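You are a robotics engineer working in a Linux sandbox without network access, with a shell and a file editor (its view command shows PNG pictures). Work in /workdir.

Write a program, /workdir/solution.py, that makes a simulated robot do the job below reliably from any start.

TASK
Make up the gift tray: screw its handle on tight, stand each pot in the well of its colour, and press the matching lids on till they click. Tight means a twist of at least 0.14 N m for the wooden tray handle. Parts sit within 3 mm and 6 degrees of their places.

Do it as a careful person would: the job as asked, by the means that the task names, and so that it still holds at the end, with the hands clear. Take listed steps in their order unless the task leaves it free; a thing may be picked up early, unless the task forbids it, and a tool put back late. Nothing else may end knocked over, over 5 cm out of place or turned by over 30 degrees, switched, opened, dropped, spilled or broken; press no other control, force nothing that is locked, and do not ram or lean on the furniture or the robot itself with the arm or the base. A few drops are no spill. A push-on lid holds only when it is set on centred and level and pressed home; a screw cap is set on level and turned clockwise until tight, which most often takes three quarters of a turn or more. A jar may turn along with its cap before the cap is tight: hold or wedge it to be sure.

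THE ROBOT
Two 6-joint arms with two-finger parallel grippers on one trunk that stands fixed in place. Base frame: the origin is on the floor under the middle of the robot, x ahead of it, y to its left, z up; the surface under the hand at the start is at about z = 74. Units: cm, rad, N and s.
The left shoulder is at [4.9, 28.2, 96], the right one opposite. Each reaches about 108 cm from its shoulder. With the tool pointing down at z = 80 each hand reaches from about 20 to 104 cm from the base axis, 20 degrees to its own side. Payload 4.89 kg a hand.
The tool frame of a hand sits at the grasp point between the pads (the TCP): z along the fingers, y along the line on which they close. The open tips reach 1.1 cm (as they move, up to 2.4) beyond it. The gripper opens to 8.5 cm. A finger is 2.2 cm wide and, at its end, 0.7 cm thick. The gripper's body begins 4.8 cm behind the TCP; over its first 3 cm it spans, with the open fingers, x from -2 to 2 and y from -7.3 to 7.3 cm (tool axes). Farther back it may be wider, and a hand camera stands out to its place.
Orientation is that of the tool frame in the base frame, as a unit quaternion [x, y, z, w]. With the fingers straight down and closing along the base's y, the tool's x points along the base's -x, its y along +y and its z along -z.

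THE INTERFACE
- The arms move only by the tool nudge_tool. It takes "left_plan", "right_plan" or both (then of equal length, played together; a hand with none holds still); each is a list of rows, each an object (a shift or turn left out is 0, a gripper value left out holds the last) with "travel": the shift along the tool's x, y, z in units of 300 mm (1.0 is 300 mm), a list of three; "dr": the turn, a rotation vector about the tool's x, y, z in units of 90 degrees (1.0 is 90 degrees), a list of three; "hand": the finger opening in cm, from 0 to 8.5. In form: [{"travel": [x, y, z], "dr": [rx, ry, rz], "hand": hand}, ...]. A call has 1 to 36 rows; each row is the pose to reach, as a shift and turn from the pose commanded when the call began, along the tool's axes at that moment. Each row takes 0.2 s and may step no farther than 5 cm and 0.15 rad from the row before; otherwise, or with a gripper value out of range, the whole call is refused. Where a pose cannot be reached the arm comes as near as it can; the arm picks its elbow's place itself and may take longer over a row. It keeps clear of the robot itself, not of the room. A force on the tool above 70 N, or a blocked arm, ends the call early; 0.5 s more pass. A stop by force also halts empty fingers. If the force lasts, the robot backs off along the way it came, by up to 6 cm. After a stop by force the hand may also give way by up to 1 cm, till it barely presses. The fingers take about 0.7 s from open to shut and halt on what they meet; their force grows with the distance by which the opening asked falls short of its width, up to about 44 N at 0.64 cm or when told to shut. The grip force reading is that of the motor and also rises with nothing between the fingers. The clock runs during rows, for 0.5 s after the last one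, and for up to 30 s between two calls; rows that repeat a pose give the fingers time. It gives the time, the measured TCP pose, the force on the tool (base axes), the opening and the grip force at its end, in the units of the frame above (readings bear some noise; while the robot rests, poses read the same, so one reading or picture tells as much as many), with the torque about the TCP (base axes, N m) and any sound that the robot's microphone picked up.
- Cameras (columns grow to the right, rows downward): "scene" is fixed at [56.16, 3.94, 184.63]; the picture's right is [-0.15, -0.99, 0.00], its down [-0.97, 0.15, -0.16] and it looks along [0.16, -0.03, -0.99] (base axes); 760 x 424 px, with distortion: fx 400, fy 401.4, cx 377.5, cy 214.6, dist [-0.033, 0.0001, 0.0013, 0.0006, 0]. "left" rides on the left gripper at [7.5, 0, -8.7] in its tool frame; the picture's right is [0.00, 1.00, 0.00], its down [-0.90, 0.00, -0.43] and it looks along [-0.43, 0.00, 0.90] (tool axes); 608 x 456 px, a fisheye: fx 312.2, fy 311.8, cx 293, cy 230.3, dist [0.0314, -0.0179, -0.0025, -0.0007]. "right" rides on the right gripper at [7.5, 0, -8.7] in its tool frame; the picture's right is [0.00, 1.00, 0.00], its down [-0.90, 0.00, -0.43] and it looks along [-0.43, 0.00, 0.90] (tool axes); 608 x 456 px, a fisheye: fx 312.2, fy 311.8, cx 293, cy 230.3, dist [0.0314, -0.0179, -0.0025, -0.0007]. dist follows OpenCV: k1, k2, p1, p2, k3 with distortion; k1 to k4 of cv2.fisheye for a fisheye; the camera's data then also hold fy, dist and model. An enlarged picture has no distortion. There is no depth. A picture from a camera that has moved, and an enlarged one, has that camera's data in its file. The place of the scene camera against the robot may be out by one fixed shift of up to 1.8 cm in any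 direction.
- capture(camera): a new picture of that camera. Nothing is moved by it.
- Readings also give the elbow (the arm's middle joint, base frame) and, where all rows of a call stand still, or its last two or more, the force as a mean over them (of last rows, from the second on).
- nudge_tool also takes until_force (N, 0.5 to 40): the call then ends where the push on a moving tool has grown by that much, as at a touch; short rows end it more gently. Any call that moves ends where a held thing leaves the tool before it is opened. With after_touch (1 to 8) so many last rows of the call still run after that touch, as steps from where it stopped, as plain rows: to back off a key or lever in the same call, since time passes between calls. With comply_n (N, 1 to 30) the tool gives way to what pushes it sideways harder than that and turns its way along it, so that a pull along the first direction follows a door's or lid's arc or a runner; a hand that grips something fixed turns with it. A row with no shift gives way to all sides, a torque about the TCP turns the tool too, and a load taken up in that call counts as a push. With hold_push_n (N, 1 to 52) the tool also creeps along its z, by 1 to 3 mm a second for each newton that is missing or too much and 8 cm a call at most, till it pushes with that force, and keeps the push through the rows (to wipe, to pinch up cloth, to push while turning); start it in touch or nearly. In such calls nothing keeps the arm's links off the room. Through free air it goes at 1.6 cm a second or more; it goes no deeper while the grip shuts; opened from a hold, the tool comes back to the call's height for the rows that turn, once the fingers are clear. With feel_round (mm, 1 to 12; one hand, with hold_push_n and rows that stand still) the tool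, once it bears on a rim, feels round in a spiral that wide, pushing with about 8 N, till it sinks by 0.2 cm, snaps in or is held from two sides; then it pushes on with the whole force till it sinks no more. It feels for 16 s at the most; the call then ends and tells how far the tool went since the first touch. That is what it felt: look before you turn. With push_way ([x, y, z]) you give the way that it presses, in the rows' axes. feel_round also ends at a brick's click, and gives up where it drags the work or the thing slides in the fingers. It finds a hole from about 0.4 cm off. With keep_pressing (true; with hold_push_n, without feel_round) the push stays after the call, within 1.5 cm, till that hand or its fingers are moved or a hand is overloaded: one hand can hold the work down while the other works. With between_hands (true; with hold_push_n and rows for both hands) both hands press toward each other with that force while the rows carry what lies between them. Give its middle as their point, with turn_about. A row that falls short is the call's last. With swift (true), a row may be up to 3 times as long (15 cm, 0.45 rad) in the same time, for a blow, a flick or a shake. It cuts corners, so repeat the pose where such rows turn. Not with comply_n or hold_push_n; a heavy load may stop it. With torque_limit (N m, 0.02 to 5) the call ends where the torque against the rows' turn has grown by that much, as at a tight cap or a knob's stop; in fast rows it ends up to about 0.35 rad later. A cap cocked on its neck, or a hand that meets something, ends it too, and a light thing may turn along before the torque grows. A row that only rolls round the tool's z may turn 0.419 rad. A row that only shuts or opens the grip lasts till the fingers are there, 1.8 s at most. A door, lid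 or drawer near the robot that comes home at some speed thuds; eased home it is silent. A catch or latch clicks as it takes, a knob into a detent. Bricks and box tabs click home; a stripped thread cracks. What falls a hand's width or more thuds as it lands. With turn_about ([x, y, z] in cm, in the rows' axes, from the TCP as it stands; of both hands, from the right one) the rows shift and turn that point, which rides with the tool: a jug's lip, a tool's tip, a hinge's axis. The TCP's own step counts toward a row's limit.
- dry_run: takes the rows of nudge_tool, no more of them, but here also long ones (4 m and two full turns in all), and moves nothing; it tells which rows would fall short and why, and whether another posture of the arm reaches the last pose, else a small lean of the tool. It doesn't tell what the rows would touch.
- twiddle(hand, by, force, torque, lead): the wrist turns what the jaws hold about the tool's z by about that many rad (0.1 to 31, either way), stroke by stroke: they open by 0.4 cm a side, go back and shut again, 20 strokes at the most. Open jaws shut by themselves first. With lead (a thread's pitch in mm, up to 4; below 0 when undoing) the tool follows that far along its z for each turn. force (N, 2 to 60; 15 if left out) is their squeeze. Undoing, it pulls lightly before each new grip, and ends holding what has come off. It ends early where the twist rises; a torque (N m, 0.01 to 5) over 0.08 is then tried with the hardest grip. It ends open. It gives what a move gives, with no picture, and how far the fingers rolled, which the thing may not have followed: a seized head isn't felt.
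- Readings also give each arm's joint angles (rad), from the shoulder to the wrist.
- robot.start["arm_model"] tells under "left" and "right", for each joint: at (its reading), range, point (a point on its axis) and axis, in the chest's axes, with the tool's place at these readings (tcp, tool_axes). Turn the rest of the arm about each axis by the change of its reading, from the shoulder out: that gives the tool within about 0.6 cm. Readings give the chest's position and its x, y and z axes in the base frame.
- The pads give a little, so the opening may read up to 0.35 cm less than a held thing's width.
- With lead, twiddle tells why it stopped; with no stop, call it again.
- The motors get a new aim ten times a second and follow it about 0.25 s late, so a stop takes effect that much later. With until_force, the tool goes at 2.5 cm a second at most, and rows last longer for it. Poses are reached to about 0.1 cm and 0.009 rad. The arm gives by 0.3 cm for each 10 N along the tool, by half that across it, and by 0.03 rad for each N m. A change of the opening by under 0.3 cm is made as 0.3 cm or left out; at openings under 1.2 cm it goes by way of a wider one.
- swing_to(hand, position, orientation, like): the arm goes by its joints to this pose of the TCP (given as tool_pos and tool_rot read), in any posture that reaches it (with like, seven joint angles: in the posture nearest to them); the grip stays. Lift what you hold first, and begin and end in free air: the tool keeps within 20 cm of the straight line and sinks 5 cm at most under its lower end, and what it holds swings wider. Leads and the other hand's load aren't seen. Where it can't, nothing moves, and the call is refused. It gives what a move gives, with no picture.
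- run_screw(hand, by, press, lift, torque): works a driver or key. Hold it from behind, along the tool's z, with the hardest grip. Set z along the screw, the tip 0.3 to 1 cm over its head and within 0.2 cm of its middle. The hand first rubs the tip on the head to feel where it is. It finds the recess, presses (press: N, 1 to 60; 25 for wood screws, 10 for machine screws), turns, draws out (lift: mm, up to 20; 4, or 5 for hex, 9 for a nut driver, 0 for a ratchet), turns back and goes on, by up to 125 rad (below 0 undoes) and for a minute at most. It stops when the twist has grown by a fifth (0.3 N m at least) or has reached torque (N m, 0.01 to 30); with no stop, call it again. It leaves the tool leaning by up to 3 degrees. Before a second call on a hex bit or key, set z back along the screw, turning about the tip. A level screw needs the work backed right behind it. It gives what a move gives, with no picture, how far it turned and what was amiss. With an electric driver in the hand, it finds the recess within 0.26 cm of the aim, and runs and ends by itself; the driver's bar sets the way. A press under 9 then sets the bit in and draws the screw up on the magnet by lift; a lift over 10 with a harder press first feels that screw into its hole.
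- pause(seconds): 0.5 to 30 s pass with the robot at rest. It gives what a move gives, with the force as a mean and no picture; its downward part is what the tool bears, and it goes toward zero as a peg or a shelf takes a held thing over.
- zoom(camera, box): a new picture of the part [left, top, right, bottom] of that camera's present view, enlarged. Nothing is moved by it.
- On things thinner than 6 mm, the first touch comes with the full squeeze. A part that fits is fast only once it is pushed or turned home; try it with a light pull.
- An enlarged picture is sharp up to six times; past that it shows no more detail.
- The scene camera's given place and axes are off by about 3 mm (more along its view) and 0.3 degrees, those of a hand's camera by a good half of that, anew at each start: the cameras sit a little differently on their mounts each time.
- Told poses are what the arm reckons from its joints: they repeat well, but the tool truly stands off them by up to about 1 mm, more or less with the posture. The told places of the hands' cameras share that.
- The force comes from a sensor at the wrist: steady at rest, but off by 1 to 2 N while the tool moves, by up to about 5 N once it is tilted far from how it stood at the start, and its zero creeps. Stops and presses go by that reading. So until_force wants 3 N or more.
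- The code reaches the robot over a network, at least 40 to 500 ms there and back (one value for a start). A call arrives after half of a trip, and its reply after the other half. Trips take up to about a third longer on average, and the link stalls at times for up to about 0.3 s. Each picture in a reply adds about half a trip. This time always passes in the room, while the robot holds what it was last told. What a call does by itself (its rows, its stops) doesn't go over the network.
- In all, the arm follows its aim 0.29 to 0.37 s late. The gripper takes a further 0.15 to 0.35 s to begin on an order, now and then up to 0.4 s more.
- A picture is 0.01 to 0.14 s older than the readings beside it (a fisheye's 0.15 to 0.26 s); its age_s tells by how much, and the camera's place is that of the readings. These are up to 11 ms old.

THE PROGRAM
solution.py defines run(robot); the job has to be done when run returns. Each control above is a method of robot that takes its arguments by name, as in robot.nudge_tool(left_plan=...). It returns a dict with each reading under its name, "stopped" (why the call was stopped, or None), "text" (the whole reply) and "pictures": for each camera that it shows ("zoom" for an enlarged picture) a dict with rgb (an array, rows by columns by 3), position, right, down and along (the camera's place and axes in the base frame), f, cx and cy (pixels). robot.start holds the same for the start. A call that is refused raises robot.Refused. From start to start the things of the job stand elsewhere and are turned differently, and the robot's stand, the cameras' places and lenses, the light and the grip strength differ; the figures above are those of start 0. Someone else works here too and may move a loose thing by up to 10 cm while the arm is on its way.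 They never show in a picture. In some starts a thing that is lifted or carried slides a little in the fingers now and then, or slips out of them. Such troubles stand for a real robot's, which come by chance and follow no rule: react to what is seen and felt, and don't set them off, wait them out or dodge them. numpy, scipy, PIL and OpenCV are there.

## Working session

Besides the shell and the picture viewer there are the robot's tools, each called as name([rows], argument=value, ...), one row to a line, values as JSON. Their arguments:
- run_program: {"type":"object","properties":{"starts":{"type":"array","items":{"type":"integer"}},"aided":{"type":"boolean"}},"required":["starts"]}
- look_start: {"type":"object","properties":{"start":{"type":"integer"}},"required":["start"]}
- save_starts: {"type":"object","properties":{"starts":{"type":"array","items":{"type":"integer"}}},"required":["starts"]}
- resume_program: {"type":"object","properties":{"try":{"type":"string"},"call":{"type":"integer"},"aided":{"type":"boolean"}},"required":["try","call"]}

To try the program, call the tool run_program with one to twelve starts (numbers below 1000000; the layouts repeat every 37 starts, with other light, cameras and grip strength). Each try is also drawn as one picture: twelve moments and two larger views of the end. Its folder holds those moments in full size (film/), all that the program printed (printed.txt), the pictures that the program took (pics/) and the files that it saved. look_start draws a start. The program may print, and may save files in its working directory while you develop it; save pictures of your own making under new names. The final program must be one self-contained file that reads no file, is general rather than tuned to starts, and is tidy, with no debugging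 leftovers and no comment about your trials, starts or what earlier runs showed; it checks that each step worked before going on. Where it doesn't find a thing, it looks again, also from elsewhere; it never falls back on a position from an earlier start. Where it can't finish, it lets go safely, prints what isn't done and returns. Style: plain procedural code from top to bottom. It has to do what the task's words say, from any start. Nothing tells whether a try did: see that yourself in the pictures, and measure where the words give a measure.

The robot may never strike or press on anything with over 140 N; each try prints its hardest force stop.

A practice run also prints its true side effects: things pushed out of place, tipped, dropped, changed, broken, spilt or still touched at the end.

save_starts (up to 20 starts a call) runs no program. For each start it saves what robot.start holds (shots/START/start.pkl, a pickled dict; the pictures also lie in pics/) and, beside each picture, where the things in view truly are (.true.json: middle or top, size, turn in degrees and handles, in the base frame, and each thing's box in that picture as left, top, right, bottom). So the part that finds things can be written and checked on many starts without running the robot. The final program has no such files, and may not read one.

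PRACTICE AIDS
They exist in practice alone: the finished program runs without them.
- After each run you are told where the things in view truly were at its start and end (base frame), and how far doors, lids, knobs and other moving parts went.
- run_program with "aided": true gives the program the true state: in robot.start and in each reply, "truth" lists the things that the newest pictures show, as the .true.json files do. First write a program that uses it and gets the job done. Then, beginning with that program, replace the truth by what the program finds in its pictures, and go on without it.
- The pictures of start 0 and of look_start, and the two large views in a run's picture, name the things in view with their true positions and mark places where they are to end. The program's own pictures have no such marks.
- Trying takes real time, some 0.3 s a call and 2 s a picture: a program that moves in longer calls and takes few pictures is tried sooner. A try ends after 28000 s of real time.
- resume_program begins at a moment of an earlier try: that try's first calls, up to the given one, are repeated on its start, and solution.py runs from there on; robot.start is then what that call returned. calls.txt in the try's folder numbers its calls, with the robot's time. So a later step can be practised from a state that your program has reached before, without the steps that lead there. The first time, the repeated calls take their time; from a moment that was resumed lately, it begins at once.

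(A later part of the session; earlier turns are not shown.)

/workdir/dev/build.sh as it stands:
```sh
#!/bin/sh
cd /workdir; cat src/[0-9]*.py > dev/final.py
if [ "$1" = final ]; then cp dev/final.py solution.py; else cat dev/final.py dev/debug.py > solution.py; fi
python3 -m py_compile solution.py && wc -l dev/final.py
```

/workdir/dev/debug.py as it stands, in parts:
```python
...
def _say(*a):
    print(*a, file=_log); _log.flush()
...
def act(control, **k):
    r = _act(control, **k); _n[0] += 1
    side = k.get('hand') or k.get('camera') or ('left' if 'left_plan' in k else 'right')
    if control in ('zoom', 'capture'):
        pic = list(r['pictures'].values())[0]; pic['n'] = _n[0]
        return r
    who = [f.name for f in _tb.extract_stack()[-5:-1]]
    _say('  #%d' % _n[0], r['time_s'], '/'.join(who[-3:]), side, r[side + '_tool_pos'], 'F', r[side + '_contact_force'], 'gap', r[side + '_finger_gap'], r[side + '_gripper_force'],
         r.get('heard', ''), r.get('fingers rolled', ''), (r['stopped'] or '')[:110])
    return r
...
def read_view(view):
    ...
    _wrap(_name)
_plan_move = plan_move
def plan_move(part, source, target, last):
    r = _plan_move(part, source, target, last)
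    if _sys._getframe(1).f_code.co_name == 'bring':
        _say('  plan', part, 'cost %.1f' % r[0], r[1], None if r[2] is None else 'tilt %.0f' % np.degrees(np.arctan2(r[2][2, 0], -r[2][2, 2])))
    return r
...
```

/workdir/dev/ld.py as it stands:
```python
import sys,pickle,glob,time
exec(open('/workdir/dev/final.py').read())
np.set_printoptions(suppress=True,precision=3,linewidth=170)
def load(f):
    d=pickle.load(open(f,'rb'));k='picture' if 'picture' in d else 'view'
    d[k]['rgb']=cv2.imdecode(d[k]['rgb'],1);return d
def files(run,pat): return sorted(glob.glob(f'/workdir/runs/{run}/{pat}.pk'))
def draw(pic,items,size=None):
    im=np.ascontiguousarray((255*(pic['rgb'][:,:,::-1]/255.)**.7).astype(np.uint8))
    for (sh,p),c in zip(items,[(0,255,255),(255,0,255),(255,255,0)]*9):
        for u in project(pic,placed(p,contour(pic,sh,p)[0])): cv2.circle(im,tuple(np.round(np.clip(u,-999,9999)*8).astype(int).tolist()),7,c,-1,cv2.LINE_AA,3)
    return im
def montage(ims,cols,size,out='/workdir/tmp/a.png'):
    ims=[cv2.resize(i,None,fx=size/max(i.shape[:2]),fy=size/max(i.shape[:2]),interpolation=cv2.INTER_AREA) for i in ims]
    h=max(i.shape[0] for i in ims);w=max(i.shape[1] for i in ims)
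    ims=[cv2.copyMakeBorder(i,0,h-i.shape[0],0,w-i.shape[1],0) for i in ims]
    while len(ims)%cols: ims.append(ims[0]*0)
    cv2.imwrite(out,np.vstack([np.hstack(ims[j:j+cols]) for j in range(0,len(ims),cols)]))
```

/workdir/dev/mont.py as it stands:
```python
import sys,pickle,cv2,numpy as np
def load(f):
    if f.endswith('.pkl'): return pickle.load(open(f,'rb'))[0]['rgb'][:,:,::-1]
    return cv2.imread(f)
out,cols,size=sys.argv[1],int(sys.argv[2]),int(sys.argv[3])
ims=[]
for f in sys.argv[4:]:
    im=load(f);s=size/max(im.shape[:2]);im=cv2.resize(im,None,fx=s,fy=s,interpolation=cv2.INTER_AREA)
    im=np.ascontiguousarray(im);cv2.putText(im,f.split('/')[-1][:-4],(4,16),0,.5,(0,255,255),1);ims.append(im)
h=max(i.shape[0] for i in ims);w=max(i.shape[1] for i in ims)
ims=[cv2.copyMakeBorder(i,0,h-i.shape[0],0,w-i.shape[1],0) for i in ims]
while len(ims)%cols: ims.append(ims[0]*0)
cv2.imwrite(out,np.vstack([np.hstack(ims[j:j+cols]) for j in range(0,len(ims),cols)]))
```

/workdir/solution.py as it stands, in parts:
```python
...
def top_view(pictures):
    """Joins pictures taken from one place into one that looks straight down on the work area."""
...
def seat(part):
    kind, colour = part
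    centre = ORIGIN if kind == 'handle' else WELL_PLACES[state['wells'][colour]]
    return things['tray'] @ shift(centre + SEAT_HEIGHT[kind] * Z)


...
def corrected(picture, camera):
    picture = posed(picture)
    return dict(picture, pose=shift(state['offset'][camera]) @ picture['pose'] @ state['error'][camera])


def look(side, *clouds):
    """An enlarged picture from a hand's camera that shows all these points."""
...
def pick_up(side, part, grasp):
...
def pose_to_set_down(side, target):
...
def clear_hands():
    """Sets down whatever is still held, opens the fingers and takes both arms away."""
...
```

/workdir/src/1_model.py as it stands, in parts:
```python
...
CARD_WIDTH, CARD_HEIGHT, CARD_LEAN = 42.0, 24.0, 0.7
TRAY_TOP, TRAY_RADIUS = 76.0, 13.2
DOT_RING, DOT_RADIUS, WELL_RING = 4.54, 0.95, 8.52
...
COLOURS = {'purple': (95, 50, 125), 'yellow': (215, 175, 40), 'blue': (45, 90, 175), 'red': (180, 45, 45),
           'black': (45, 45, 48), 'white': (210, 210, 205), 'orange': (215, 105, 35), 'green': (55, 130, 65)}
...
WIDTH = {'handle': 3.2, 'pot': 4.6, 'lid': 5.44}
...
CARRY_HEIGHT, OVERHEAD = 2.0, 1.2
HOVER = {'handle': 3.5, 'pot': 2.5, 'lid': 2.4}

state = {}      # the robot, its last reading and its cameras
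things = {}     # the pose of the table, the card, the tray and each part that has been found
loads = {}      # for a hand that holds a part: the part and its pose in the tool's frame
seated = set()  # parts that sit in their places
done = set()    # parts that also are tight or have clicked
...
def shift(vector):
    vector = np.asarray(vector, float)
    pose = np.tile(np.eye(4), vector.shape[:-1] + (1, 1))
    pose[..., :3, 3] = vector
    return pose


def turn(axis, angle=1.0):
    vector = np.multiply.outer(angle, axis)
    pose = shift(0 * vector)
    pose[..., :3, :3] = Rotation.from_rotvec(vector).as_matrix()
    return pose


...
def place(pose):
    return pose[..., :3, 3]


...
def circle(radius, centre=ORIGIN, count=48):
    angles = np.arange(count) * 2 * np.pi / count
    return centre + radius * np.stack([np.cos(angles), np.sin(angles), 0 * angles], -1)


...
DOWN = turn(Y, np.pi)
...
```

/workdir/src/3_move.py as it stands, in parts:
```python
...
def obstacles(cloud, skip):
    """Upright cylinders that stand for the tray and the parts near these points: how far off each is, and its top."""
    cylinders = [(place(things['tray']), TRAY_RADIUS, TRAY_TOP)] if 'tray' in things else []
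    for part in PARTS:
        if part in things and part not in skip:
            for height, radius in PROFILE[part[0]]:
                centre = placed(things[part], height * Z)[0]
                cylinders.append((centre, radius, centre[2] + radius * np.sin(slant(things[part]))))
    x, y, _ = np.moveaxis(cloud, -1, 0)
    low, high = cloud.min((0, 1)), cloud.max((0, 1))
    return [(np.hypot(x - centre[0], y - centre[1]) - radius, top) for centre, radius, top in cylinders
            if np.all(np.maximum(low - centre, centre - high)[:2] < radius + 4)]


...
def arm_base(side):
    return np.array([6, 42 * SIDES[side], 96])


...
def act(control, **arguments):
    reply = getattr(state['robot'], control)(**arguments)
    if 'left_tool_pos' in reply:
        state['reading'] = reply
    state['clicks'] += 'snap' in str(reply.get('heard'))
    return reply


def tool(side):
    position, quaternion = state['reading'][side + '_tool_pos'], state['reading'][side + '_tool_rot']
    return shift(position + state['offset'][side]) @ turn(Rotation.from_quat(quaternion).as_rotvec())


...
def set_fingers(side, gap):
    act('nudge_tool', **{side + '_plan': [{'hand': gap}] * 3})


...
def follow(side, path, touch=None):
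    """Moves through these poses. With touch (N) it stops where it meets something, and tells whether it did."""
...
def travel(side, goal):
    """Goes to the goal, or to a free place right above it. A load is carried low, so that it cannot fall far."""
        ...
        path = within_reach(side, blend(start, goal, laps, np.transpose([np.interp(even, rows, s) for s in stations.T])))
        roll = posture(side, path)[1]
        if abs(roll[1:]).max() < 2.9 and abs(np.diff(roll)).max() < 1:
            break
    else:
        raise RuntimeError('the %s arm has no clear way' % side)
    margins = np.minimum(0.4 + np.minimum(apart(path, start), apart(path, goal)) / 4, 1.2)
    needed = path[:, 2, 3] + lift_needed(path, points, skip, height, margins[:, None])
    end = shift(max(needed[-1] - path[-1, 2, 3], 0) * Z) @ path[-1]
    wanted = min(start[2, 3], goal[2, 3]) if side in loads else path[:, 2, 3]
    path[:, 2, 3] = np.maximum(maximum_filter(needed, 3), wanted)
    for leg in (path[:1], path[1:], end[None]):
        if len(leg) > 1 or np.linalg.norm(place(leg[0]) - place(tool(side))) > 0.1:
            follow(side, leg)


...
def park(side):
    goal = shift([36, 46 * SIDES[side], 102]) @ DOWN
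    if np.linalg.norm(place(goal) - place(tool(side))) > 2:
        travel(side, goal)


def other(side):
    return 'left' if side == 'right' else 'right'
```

View /workdir/tmp/a.png

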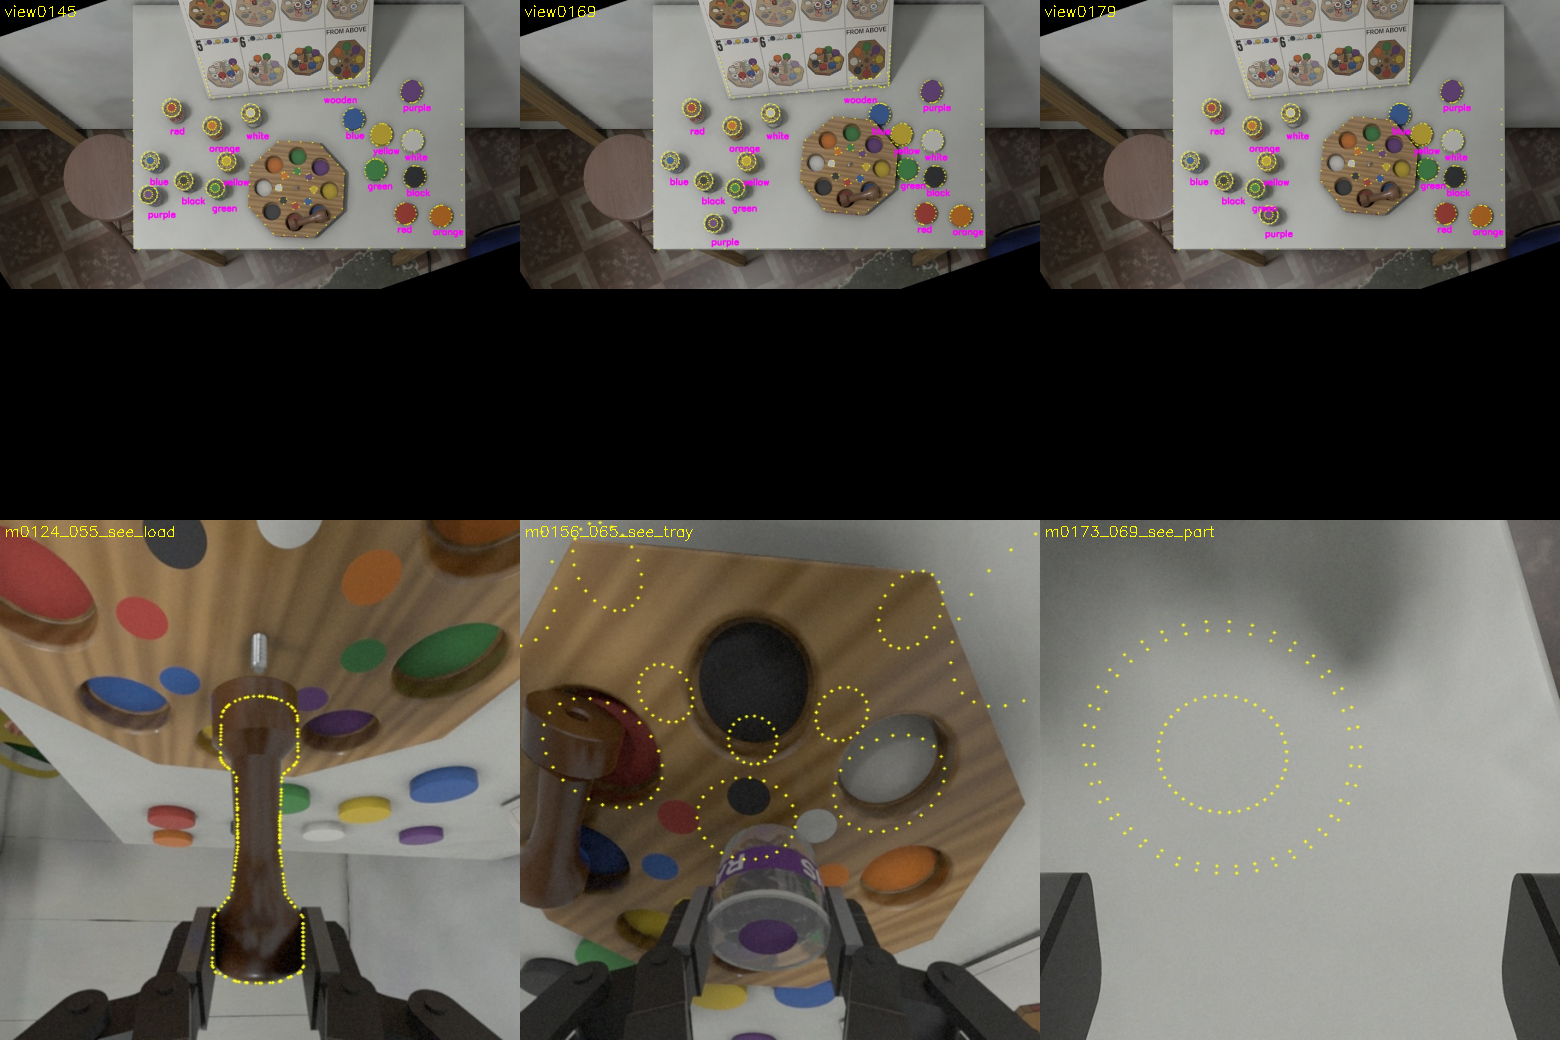

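```bash
cd /workdir && cat > dev/slides.py <<'EOF'
import sys,re,glob
for run in sys.argv[1:]:
  for R in sorted(glob.glob(f'/workdir/runs/{run}*')):
    L=open(R+'/log.txt').read().splitlines();out=[];tri=[];part=''
    for l in L:
        if l.startswith('FIT_PART'): m=re.findall(r"'(\w+)'",l);part=m[0][0].upper()+m[1][:3]
        if 'see_load' in l and 'match' in l:
            tri.append((float(l.split()[4]),l[l.index('moved')+6:l.rindex(']')+1],l.split()[1]))
            if len(tri)==3:
                if max(t[0] for t in tri)-tri[0][0]>0.1: out.append('%s%s %.2f %.2f%s %.2f'%(part,tri[0][2],tri[0][0],tri[1][0],tri[1][1],tri[2][0]))
                tri=[]
    print(R.split('/')[-1],' | '.join(out[:14]))
EOF
python3 dev/slides.py 015 016 017_start6 017_start8 017_start12
```

```text
015_start1 
015_start2 Lred#336 0.51 0.60[0.03, 0.0, 0.12] 0.63
015_start3 Pblu#127 0.40 0.57[-0.13, -0.05, 0.38] 0.58
015_start4 Lwhi#389 0.43 0.55[-0.13, -0.14, 0.15] 0.54 | Lgre#451 0.50 0.63[-0.01, 0.16, 0.0] 0.65
016_start3 Lpur#236 0.48 0.59[-0.06, -0.12, 0.14] 0.51 | Lpur#263 0.48 0.62[-0.07, -0.08, 0.12] 0.58 | Lblu#338 0.52 0.63[-0.07, -0.01, 0.1] 0.59 | Lred#363 0.46 0.61[-0.11, 0.16, 0.16] 0.58 | Lbla#388 0.50 0.64[0.03, 0.06, 0.17] 0.62 | Lwhi#417 0.42 0.61[-0.1, -0.06, 0.16] 0.64 | Lora#443 0.49 0.60[-0.06, -0.04, 0.14] 0.60
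016_start5 Hwoo#45 0.38 0.43[-0.94, -0.09, -0.12] 0.60 | Ppur#89 0.18 0.52[-0.15, -0.03, 0.64] 0.53 | Lpur#232 0.32 0.47[-0.0, -0.08, 0.18] 0.48 | Lyel#258 0.44 0.55[-0.09, -0.02, 0.13] 0.54 | Lblu#285 0.47 0.58[-0.07, 0.05, 0.15] 0.55 | Lblu#310 0.43 0.58[-0.12, 0.04, 0.14] 0.54 | Lbla#393 0.51 0.64[0.0, 0.0, 0.13] 0.53 | Lbla#416 0.48 0.63[-0.03, -0.11, 0.13] 0.51 | Lbla#441 0.54 0.63[-0.02, -0.11, 0.09] 0.66 | Lbla#444 0.56 0.67[0.05, -0.09, 0.13] 0.67 | Lbla#470 0.58 0.68[0.03, -0.07, 0.08] 0.69 | Lbla#492 0.47 0.67[-0.01, -0.03, 0.12] 0.46 | Lwhi#549 0.40 0.59[-0.06, -0.0, 0.17] 0.60 | Lwhi#562 0.47 0.54[-0.01, -0.01, 0.11] 0.58
017_start6 
017_start8 Lbla#338 0.31 0.70[0.04, -0.1, 0.36] 0.65
017_start12 Lred#294 0.51 0.62[-0.07, -0.01, 0.15] 0.60 | Lgre#405 0.49 0.65[-0.04, -0.01, 0.12] 0.63
```

```bash
cd /workdir && sed -n '/#122 /,/#130 /p' runs/015_start3/log.txt | cut -c1-150; echo;  sed -n '/#82 /,/#92 /p' runs/016_start5/log.txt | cut -c1-150; echo; sed -n '/#331 /,/#341 /p' runs/017_start8/log.txt | cut -c1-150;  python3 dev/mont.py tmp/a.png 3 480 $(ls runs/015_start3/m0127*load.jpg | head -1) $(ls runs/016_start5/m0089*load.jpg | head -1) $(ls runs/017_start8/m0338*load.jpg | head -1) $(ls runs/015_start3/m0127*load.jpg | sed -n 2p) $(ls runs/016_start5/m0089*load.jpg | sed -n 2p) $(ls runs/017_start8/m0338*load.jpg | sed -n 2p)
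```

```text
  #122 351.2 pick_up/lower/follow right [61.18, 5.77, 78.03] F [-0.1, 0.0, 0.3] gap 5.96 0.2   
  match #123 see_part score 0.50 [61.12, 5.83, 74.0] z[0.0, 0.0, 1.0] moved [-0.02, 0.06, 0.0] 0.0s
  #124 353.1 g/pick_up/set_fingers right [61.18, 5.78, 78.06] F [0.1, 0.1, 1.4] gap 4.44 11.8   
SET_DOWN right real 318
  #125 354.2 set_down/travel/follow right [61.16, 5.76, 85.02] F [-0.1, 0.4, -0.7] gap 4.44 10.8   
  #126 357.1 set_down/travel/follow right [89.13, -8.32, 85.24] F [-0.7, 0.4, -0.3] gap 4.4 10.4   
  match #127 see_load score 0.40 [89.27, -8.44, 81.18] z[0.001, -0.008, 1.0] moved [0.1, -0.14, -0.0] 0.0s
  match #127 see_load score 0.57 [89.03, -8.35, 81.56] z[0.001, -0.008, 1.0] moved [-0.13, -0.05, 0.38] 0.0s
  match #127 see_load score 0.58 [88.89, -8.3, 81.66] z[0.019, -0.011, 1.0] moved [-0.27, -0.0, 0.48] 0.3s
  match #127 see_tray score 0.63 [78.89, -12.92, 76.0] z[0.0, 0.0, 1.0] moved [-0.1, 0.04, 0.0] 0.1s
  #128 359.0 set_down/travel/follow right [85.73, -7.64, 84.72] F [0.1, -0.1, -0.6] gap 4.4 10.7   
  #129 363.9 set_down/lower/follow right [85.7, -7.65, 78.53] F [0.3, 0.1, 0.4] gap 4.4 10.3   stopped in row 15 (right hand): the force on the tool c
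  #130 365.6 set_down/let_go/set_fingers right [85.7, -7.65, 78.53] F [0.2, 0.0, 0.0] gap 6.0 0.1   

  #82 297.8 pick_up/lower/follow left [67.74, 35.97, 78.25] F [-1.1, -0.7, 0.7] gap 5.98 0.0   
  match #83 see_part score 0.44 [67.97, 36.09, 74.0] z[0.0, 0.0, 1.0] moved [0.06, 0.03, 0.0] 0.0s
  #84 300.6 g/pick_up/set_fingers left [67.73, 35.97, 78.29] F [-1.1, -0.8, 0.7] gap 4.39 13.8   
SET_DOWN left real 268
  #85 302.0 set_down/travel/follow left [67.67, 35.98, 80.23] F [-0.9, -0.9, -0.5] gap 4.39 13.4   
  #86 307.2 set_down/travel/follow left [86.89, 17.2, 80.26] F [-0.8, -0.2, 0.0] gap 4.39 13.9   
  #87 312.4 set_down/travel/follow left [88.28, -4.28, 81.51] F [-0.4, 0.2, -0.1] gap 4.39 13.3   
  #88 313.7 set_down/travel/follow left [86.29, -7.5, 81.49] F [-0.2, 0.6, 0.1] gap 4.39 12.9   
  match #89 see_load score 0.18 [86.66, -7.64, 77.23] z[0.0, -0.003, 1.0] moved [0.11, -0.11, 0.03] 0.0s
  match #89 see_load score 0.52 [86.41, -7.56, 77.84] z[0.0, -0.003, 1.0] moved [-0.15, -0.03, 0.64] 0.0s
  match #89 see_load score 0.53 [86.83, -7.58, 77.68] z[-0.033, 0.002, 0.999] moved [0.28, -0.06, 0.48] 0.3s
  match #89 see_tray score 0.62 [80.36, -1.52, 76.0] z[0.0, 0.0, 1.0] moved [-0.15, -0.08, 0.0] 0.1s
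  #90 315.4 set_down/travel/follow left [86.33, -7.48, 80.95] F [-0.6, 0.0, 0.6] gap 4.39 12.7   
  #91 316.4 set_down/travel/follow left [86.05, -7.54, 80.8] F [-0.2, -0.3, 0.2] gap 4.39 13.5   
  #92 317.3 set_down/travel/follow left [86.21, -7.55, 80.94] F [-0.6, -0.2, 0.0] gap 4.39 13.1   

  #331 830.4 g/pick_up/follow right [94.17, -21.82, 76.37] F [0.0, 0.3, 0.1] gap 6.53 0.1   
  #332 833.0 g/pick_up/set_fingers right [94.16, -21.83, 76.37] F [0.3, 0.1, 0.0] gap 5.4 21.4   
SET_DOWN right real 684
  #333 834.6 set_down/travel/follow right [94.16, -21.83, 78.35] F [0.4, 0.4, -0.8] gap 5.4 21.0   
  #334 840.0 set_down/travel/follow right [69.12, -9.38, 78.72] F [0.6, 0.2, -0.4] gap 5.4 21.6   
  #335 845.4 set_down/travel/follow right [67.79, 16.32, 78.33] F [-0.1, 0.1, -0.5] gap 5.4 21.6   
  #336 849.5 set_down/travel/follow right [79.19, 14.17, 82.59] F [-0.4, 0.1, -0.4] gap 5.4 21.3   
  #337 850.7 set_down/travel/follow right [79.04, 14.23, 83.51] F [0.1, 0.5, -0.7] gap 5.4 21.0   
  match #338 see_load score 0.31 [79.07, 14.46, 81.15] z[-0.0, 0.001, 1.0] moved [0.1, 0.07, 0.01] 0.0s
  match #338 see_load score 0.70 [79.01, 14.29, 81.5] z[-0.0, 0.001, 1.0] moved [0.04, -0.1, 0.36] 0.0s
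  match #338 see_load score 0.65 [79.05, 14.36, 81.42] z[-0.003, -0.008, 1.0] moved [0.08, -0.03, 0.28] 0.2s
  match #338 see_part score 0.62 [78.3, 11.28, 74.73] z[0.0, 0.0, 1.0] moved [0.15, -0.1, 0.0] 0.0s
  #339 852.9 set_down/travel/follow right [79.08, 14.24, 82.61] F [0.1, 0.3, 0.0] gap 5.4 21.3   
  #340 854.5 set_down/travel/follow right [78.31, 11.11, 82.46] F [-0.4, 0.3, -0.5] gap 5.4 21.1   
  #341 855.7 set_down/travel/follow right [78.37, 11.25, 82.59] F [0.0, 0.5, -0.2] gap 5.4 21.5   
```

View /workdir/tmp/a.png

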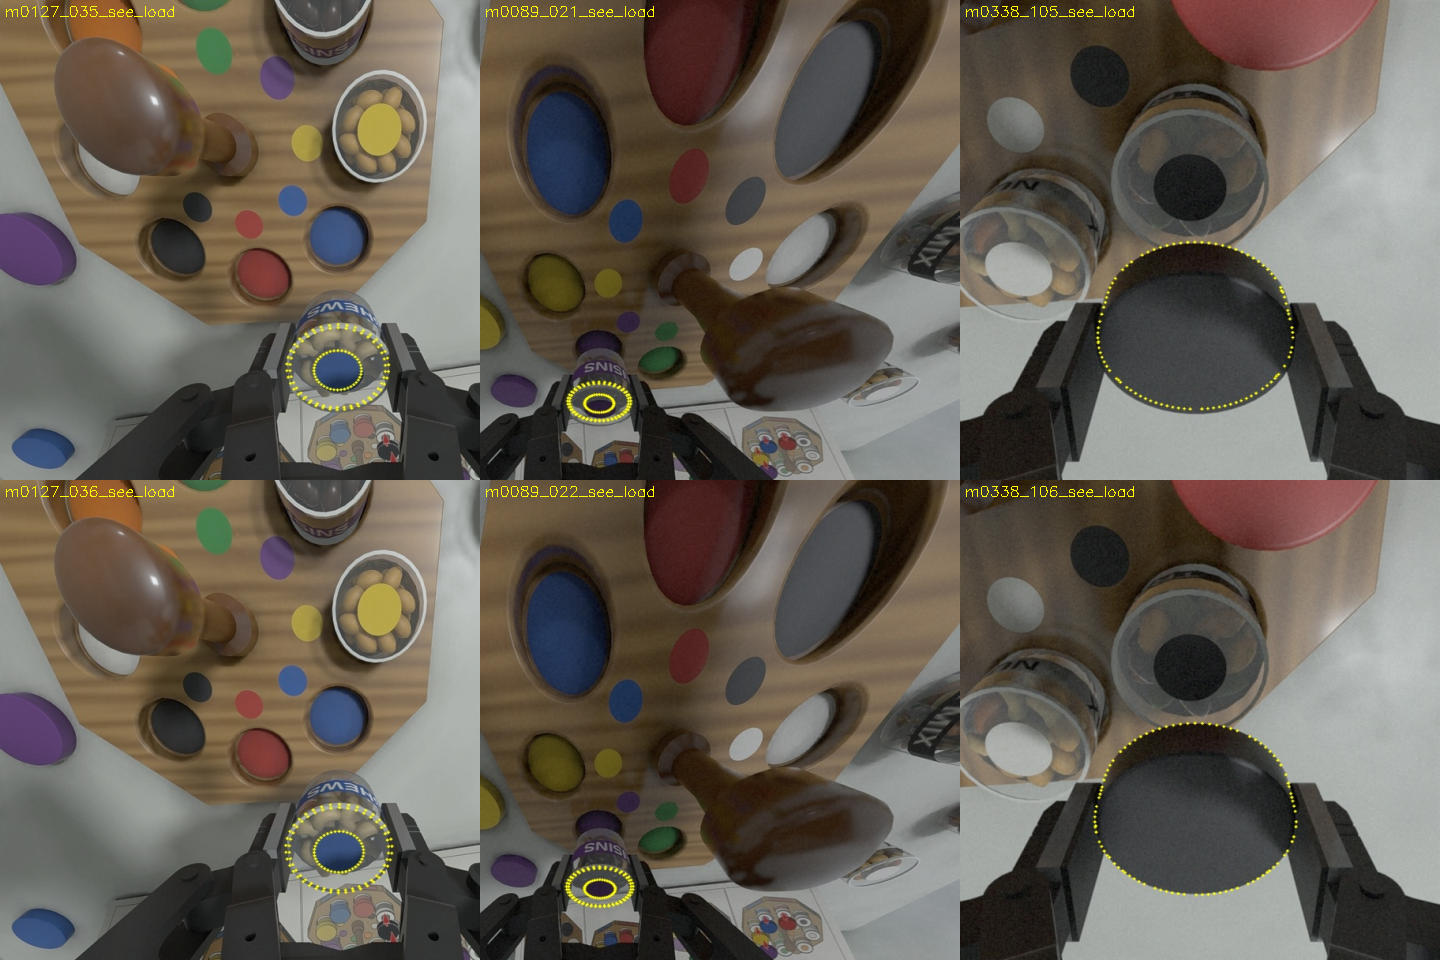

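```bash
cd /workdir && python3 - <<'EOF'
p='/workdir/src/3_move.py'
s=open(p).read()
s=s.replace('''    cylinders = [(place(things['tray']), TRAY_RADIUS, TRAY_TOP)] if 'tray' in things else []
''','''    cylinders = []
    if 'tray' in things:
        cylinders = [(place(things['tray']), TRAY_RADIUS, TRAY_TOP), (place(things['tray']), 1.2, STUD_TOP)]
''')
s=s.replace('''    end = shift(max(needed[-1] - path[-1, 2, 3], 0) * Z) @ path[-1]
''','''    needed[-1] = max(needed[-1], goal[2, 3])
    end = shift((needed[-1] - path[-1, 2, 3]) * Z) @ path[-1]
''')
open(p,'w').write(s)
p='/workdir/src/1_model.py'
s=open(p).read()
s=s.replace("TRAY_TOP, TRAY_RADIUS = 76.0, 13.2","TRAY_TOP, TRAY_RADIUS, STUD_TOP = 76.0, 13.2, 78.3")
s=s.replace("'handle': 3.5,","'handle': 3.6,")
open(p,'w').write(s)
p='/workdir/dev/debug.py'
s=open(p).read()
s=s.replace('''        pic = list(r['pictures'].values())[0]; pic['n'] = _n[0]
''','''        pic = list(r['pictures'].values())[0]; pic['n'] = _n[0]
        if 'truth' in r: pic['truth'] = r['truth']
''')
s=s.replace('''_plan_move = plan_move''','''_fit_part = fit_part
def fit_part(part):
    st = {k: v for k, v in state.items() if k != 'robot' and not isinstance(k, tuple)}
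    st['reading'] = {k: v for k, v in st['reading'].items() if k != 'pictures'}
    st['lens'] = {k: dict(v, rgb=np.broadcast_to(np.uint8(0), v['rgb'].shape).copy()[..., :1]) for k, v in st['lens'].items()}
    import gzip; _pk.dump((st, things, seated, done), gzip.open('snap%04d_%s_%s.gz' % (_n[0], *part), 'wb'))
    _fit_part(part)
def _restore(robot, path):
    import gzip, glob
    path = glob.glob(path)[0]
    st, th, se, do = _pk.load(gzip.open(path)); state.update(st, robot=robot); things.update(th); seated.update(se); done.update(do)
    _n[0] = int(path.split('snap')[-1][:4])
_plan_move = plan_move''')
open(p,'w').write(s)
EOF
cat > dev/exp7.py <<'EOF'
# drops on purpose, with pictures of how the parts land
def _views(point, tag):
    side = 'left' if point[1] > things['tray'][1, 3] else 'right'
    park(other(side)); set_fingers(side, 8.5)
    outward = point - arm_base(side); heading = np.arctan2(outward[1], outward[0]); pics = []
    for yaw, way, lean in ((0, 0, 0), (1.5, 0.9, 0.45), (-1.5, -0.9, 0.45)):
        leaning = turn(turn(Z, heading + way)[:3, 1], -lean)
        travel(side, shift(point) @ leaning @ turn(Z, heading + yaw) @ DOWN @ shift([-3, 0, -14]))
        pic = look(side, circle(7, point)); pics.append(dict(pic, rgb=cv2.imencode('.png', pic['rgb'])[1]))
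    _pk.dump(dict(pics=pics, things=dict(things), seated=set(seated), point=point, state={k: state[k] for k in ('wells', 'palette')}), open('stray_%s.pk' % tag, 'wb'))
def _drop(part, r, a, z):
    cost, side, grasp = plan_move(part, things[part], seat(part), True)
    if cost == np.inf: return
    pick_up(side, part, grasp)
    k = state['wells'][part[1]]
    target = things['tray'] @ turn(Z, k * np.pi / 4 + a) @ shift([r, 0, z - 76])
    travel(side, pose_to_set_down(side, target))
    loads.pop(side); things[part] = target
    set_fingers(side, WIDTH[part[0]] + 0.5); follow(side, [shift(5 * Z) @ tool(side)])
    return place(target) * [1, 1, 0] + 77 * Z
def _drops(kind, z, where):
    global CARRY_HEIGHT, OVERHEAD
    spots = []
    for colour, (r, a) in zip(COLOURS, where):
        try:
            point = _drop((kind, colour), r, a, z)
            if point is not None:
                _views(point, '%s_%s' % (kind, colour))
                t = [t for t in state['robot'].capture(camera='scene')['truth'] if colour in t['name'] and ('lid' in t['name']) == (kind == 'lid')]; _n[0] += 1
                _say('DROPPED', kind, colour, r, a, t)
                if t: things[kind, colour] = shift(np.array(t[0]['centre']) - [0, 0, 1.5 if kind == 'pot' else -0.5])
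        except RuntimeError as e:
            _say('failed', e); clear_hands()
    clear_hands(); survey_once()
def survey_once():
    height, width = state['lens']['scene']['rgb'].shape[:2]
    boxes = [[x, y, x + width // 2 + 10, y + height // 2 + 10] for x in (0, width // 2 - 10) for y in (0, height // 2 - 10)]
    read_view(top_view([corrected(act('zoom', camera='scene', box=box)['pictures']['zoom'], 'scene') for box in boxes]))
_fit = fit_part
class _Stop(Exception): pass
def fit_part(part):
    if part == MODE:
        if part[0] == 'pot': _drops('pot', 77.2, [(14, 0), (12.6, 0), (11.5, 0), (10.5, 0), (9.5, 0), (13.2, 0.1), (8.5, 0.3), (7, 0)])
        else: _drops('lid', 80.4, [(15.2, 0), (14.2, 0), (13.2, 0), (12.3, 0), (11.4, 0), (10.5, 0), (9.4, 0), (10, 0.39)])
        raise _Stop
    _fit(part)
_run2 = run
def run(robot):
    global MODE
    MODE = ('pot', 'purple') if robot.start['left_tool_pos'][0] * 100 % 2 < 1 else ('lid', 'purple')
    MODE = FORCE_MODE
    try: _run2(robot)
    except _Stop: pass
EOF
dev/build.sh; (echo "FORCE_MODE=('pot','purple')"; cat dev/exp7.py) >> solution.py
```

```text
1073 dev/final.py
```

run_program(starts=[6,9], aided=true)

```text
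start 6: the program ran to its end; ended at 659 s after 261 calls; force stops 0; side effects: none; picture: runs/018_start6/film.png
truly, at the start (base frame, cm): wooden gift tray middle [82.0, -8.1, 75.7], turned -91.0 degrees; red band pot middle [77.3, 23.3, 76.1], turned -175.0 degrees; blue band pot middle [89.7, 22.1, 76.1], turned 84.0 degrees; yellow band pot middle [92.8, 10.3, 76.1], turned -28.0 degrees; purple band pot middle [73.8, 15.6, 76.1], turned -102.0 degrees; green band pot middle [65.5, 0.7, 76.1], turned -89.0 degrees; orange band pot middle [63.6, 21.0, 76.1], turned -94.0 degrees; white band pot middle [65.8, 8.6, 76.1], turned -74.0 degrees; black band pot middle [64.7, -8.1, 76.1], turned 76.0 degrees; red pot lid middle [85.9, -31.0, 74.6], turned 52.0 degrees; blue pot lid middle [72.2, -27.5, 74.6], turned 95.0 degrees; yellow pot lid middle [66.9, -35.9, 74.6], turned -39.0 degrees; purple pot lid middle [102.9, -46.1, 74.6], turned 74.0 degrees; green pot lid middle [63.3, -20.3, 74.6], turned 122.0 degrees; orange pot lid middle [77.0, -37.4, 74.6], turned 163.0 degrees; white pot lid middle [71.2, -47.4, 74.6], turned 16.0 degrees
truly, at the end (base frame, cm): wooden gift tray middle [82.0, -8.3, 75.7], turned -91.0 degrees; red band pot middle [71.1, -7.7, 78.1], turned 176.0 degrees; blue band pot middle [73.8, -15.9, 78.1], turned 71.0 degrees; yellow band pot middle [75.5, 13.0, 76.1], turned -27.0 degrees; purple band pot middle [91.6, -22.4, 76.2], turned -135.0 degrees; green band pot middle [91.3, -8.9, 77.5], turned 14.0 degrees; orange band pot middle [85.8, -0.7, 78.1], turned -131.0 degrees; white band pot middle [78.4, 9.0, 76.2], turned 144.0 degrees; black band pot middle [64.8, -8.1, 76.1], turned 63.0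 degrees; red pot lid middle [85.9, -31.0, 74.6], turned 52.0 degrees; blue pot lid middle [72.2, -27.5, 74.6], turned 95.0 degrees; yellow pot lid middle [66.9, -35.9, 74.6], turned -39.0 degrees; purple pot lid middle [102.9, -46.1, 74.6], turned 74.0 degrees; green pot lid middle [63.3, -20.3, 74.6], turned 122.0 degrees; orange pot lid middle [77.0, -37.4, 74.6], turned 163.0 degrees; white pot lid middle [71.2, -47.4, 74.6], turned 16.0 degrees

start 9: the program ran to its end; ended at 635 s after 251 calls; force stops 0; side effects: none; picture: runs/018_start9/film.png
truly, at the start (base frame, cm): wooden gift tray middle [80.5, -1.5, 75.7], turned -90.0 degrees; red band pot middle [98.8, 24.7, 76.1], turned 142.0 degrees; blue band pot middle [63.6, 14.6, 76.1], turned -60.0 degrees; yellow band pot middle [89.6, 34.5, 76.1], turned -153.0 degrees; purple band pot middle [67.4, 38.0, 76.1], turned -79.0 degrees; green band pot middle [80.7, 31.1, 76.1], turned 18.0 degrees; orange band pot middle [85.1, 22.2, 76.1], turned 68.0 degrees; white band pot middle [65.7, 27.4, 76.1], turned 67.0 degrees; black band pot middle [76.7, 21.7, 76.1], turned -162.0 degrees; red pot lid middle [69.5, -26.1, 74.6], turned -93.0 degrees; blue pot lid middle [91.9, -19.7, 74.6], turned -107.0 degrees; yellow pot lid middle [62.7, -5.1, 74.6], turned 107.0 degrees; purple pot lid middle [101.2, -30.3, 74.6], turned 16.0 degrees; green pot lid middle [93.2, -38.5, 74.6], turned -79.0 degrees; orange pot lid middle [61.6, -19.2, 74.6], turned -76.0 degrees; white pot lid middle [84.6, -35.2, 74.6], turned -112.0 degrees
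truly, at the end (base frame, cm): wooden gift tray middle [80.4, -1.6, 75.7], turned -91.0 degrees; red band pot middle [69.7, -1.2, 78.1], turned 123.0 degrees; blue band pot middle [72.9, -10.5, 78.1], turned -73.0 degrees; yellow band pot middle [81.9, -21.6, 76.2], turned -169.0 degrees; purple band pot middle [63.6, 6.2, 76.1], turned -135.0 degrees; green band pot middle [83.9, 27.5, 76.1], turned 49.0 degrees; orange band pot middle [84.3, 6.1, 78.1], turned 55.0 degrees; white band pot middle [77.5, 17.4, 76.2], turned 5.0 degrees; black band pot middle [74.4, 4.5, 77.5], turned 172.0 degrees; red pot lid middle [69.5, -26.1, 74.6], turned -93.0 degrees; blue pot lid middle [91.9, -19.7, 74.6], turned -107.0 degrees; yellow pot lid middle [62.7, -5.1, 74.6], turned 107.0 degrees; purple pot lid middle [101.2, -30.3, 74.6], turned 16.0 degrees; green pot lid middle [93.2, -38.5, 74.6], turned -79.0 degrees; orange pot lid middle [61.6, -19.2, 74.6], turned -76.0 degrees; white pot lid middle [84.6, -35.2, 74.6], turned -112.0 degrees
```

```bash
cd /workdir && python3 dev/sum.py 018; grep -h "DROPPED\|failed" runs/018_start6/log.txt | cut -c1-330; cat > dev/sv.py <<'EOF'
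exec(open('/workdir/dev/ld.py').read())
ims=[]
for f in sys.argv[3:]:
    d=pickle.load(open(f,'rb'))
    for p in d['pics']:
        im=cv2.imdecode(p['rgb'],1);ims.append(np.ascontiguousarray((255*(im[:,:,::-1]/255.)**.75).astype(np.uint8)))
print(ims[0].shape)
montage(ims,int(sys.argv[1]),int(sys.argv[2]))
EOF
python3 dev/sv.py 3 480 runs/018_start6/stray_pot_{purple,yellow,green}.pk; cp tmp/a.png tmp/b.png; python3 dev/mont.py tmp/c.png 2 760 $(ls runs/018_start6/view*.jpg | tail -1) $(ls runs/018_start9/view*.jpg | tail -1)
```

```text
018_start6  | Hwoo:r-55.. tw12.008 tw12.008 tw0.663 tw0.0.
018_start9  | Hwoo:r-55. tw12.008 tw12.008 tw1.169 tw0.0.
DROPPED pot purple 14 0 [{'name': 'purple band pot', 'centre': [91.6, -22.4, 76.2], 'size': [4.7, 4.7, 4.2], 'yaw': -135.0, 'tilt': 87, 'foot_top_z': [73.3, 79.2]}]
failed there is no room to set down the yellow pot
DROPPED pot blue 11.5 0 [{'name': 'blue band pot', 'centre': [73.8, -15.9, 78.1], 'size': [4.7, 4.7, 4.2], 'yaw': 71.0, 'tilt': 0, 'foot_top_z': [76.0, 80.2]}]
DROPPED pot red 10.5 0 [{'name': 'red band pot', 'centre': [71.1, -7.7, 78.1], 'size': [4.7, 4.7, 4.2], 'yaw': 176.0, 'tilt': 0, 'foot_top_z': [76.0, 80.2]}]
failed the black pot slipped out of the fingers
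DROPPED pot white 13.2 0.1 [{'name': 'white band pot', 'centre': [78.4, 9.0, 76.2], 'size': [4.7, 4.7, 4.2], 'yaw': 144.0, 'tilt': 87, 'foot_top_z': [72.8, 79.6]}]
DROPPED pot orange 8.5 0.3 [{'name': 'orange band pot', 'centre': [85.8, -0.7, 78.1], 'size': [4.7, 4.7, 4.2], 'yaw': -131.0, 'tilt': 0, 'foot_top_z': [76.0, 80.2]}]
DROPPED pot green 7 0 [{'name': 'green band pot', 'centre': [91.3, -8.9, 77.5], 'size': [4.7, 4.7, 4.2], 'yaw': 14.0, 'tilt': 53, 'foot_top_z': [74.1, 81.0]}]Traceback (most recent call last):
  File "/workdir/dev/sv.py", line 4, in <module>
    d=pickle.load(open(f,'rb'))
                  ~~~~^^^^^^^^
FileNotFoundError: [Errno 2] No such file or directory: 'runs/018_start6/stray_pot_yellow.pk'
```

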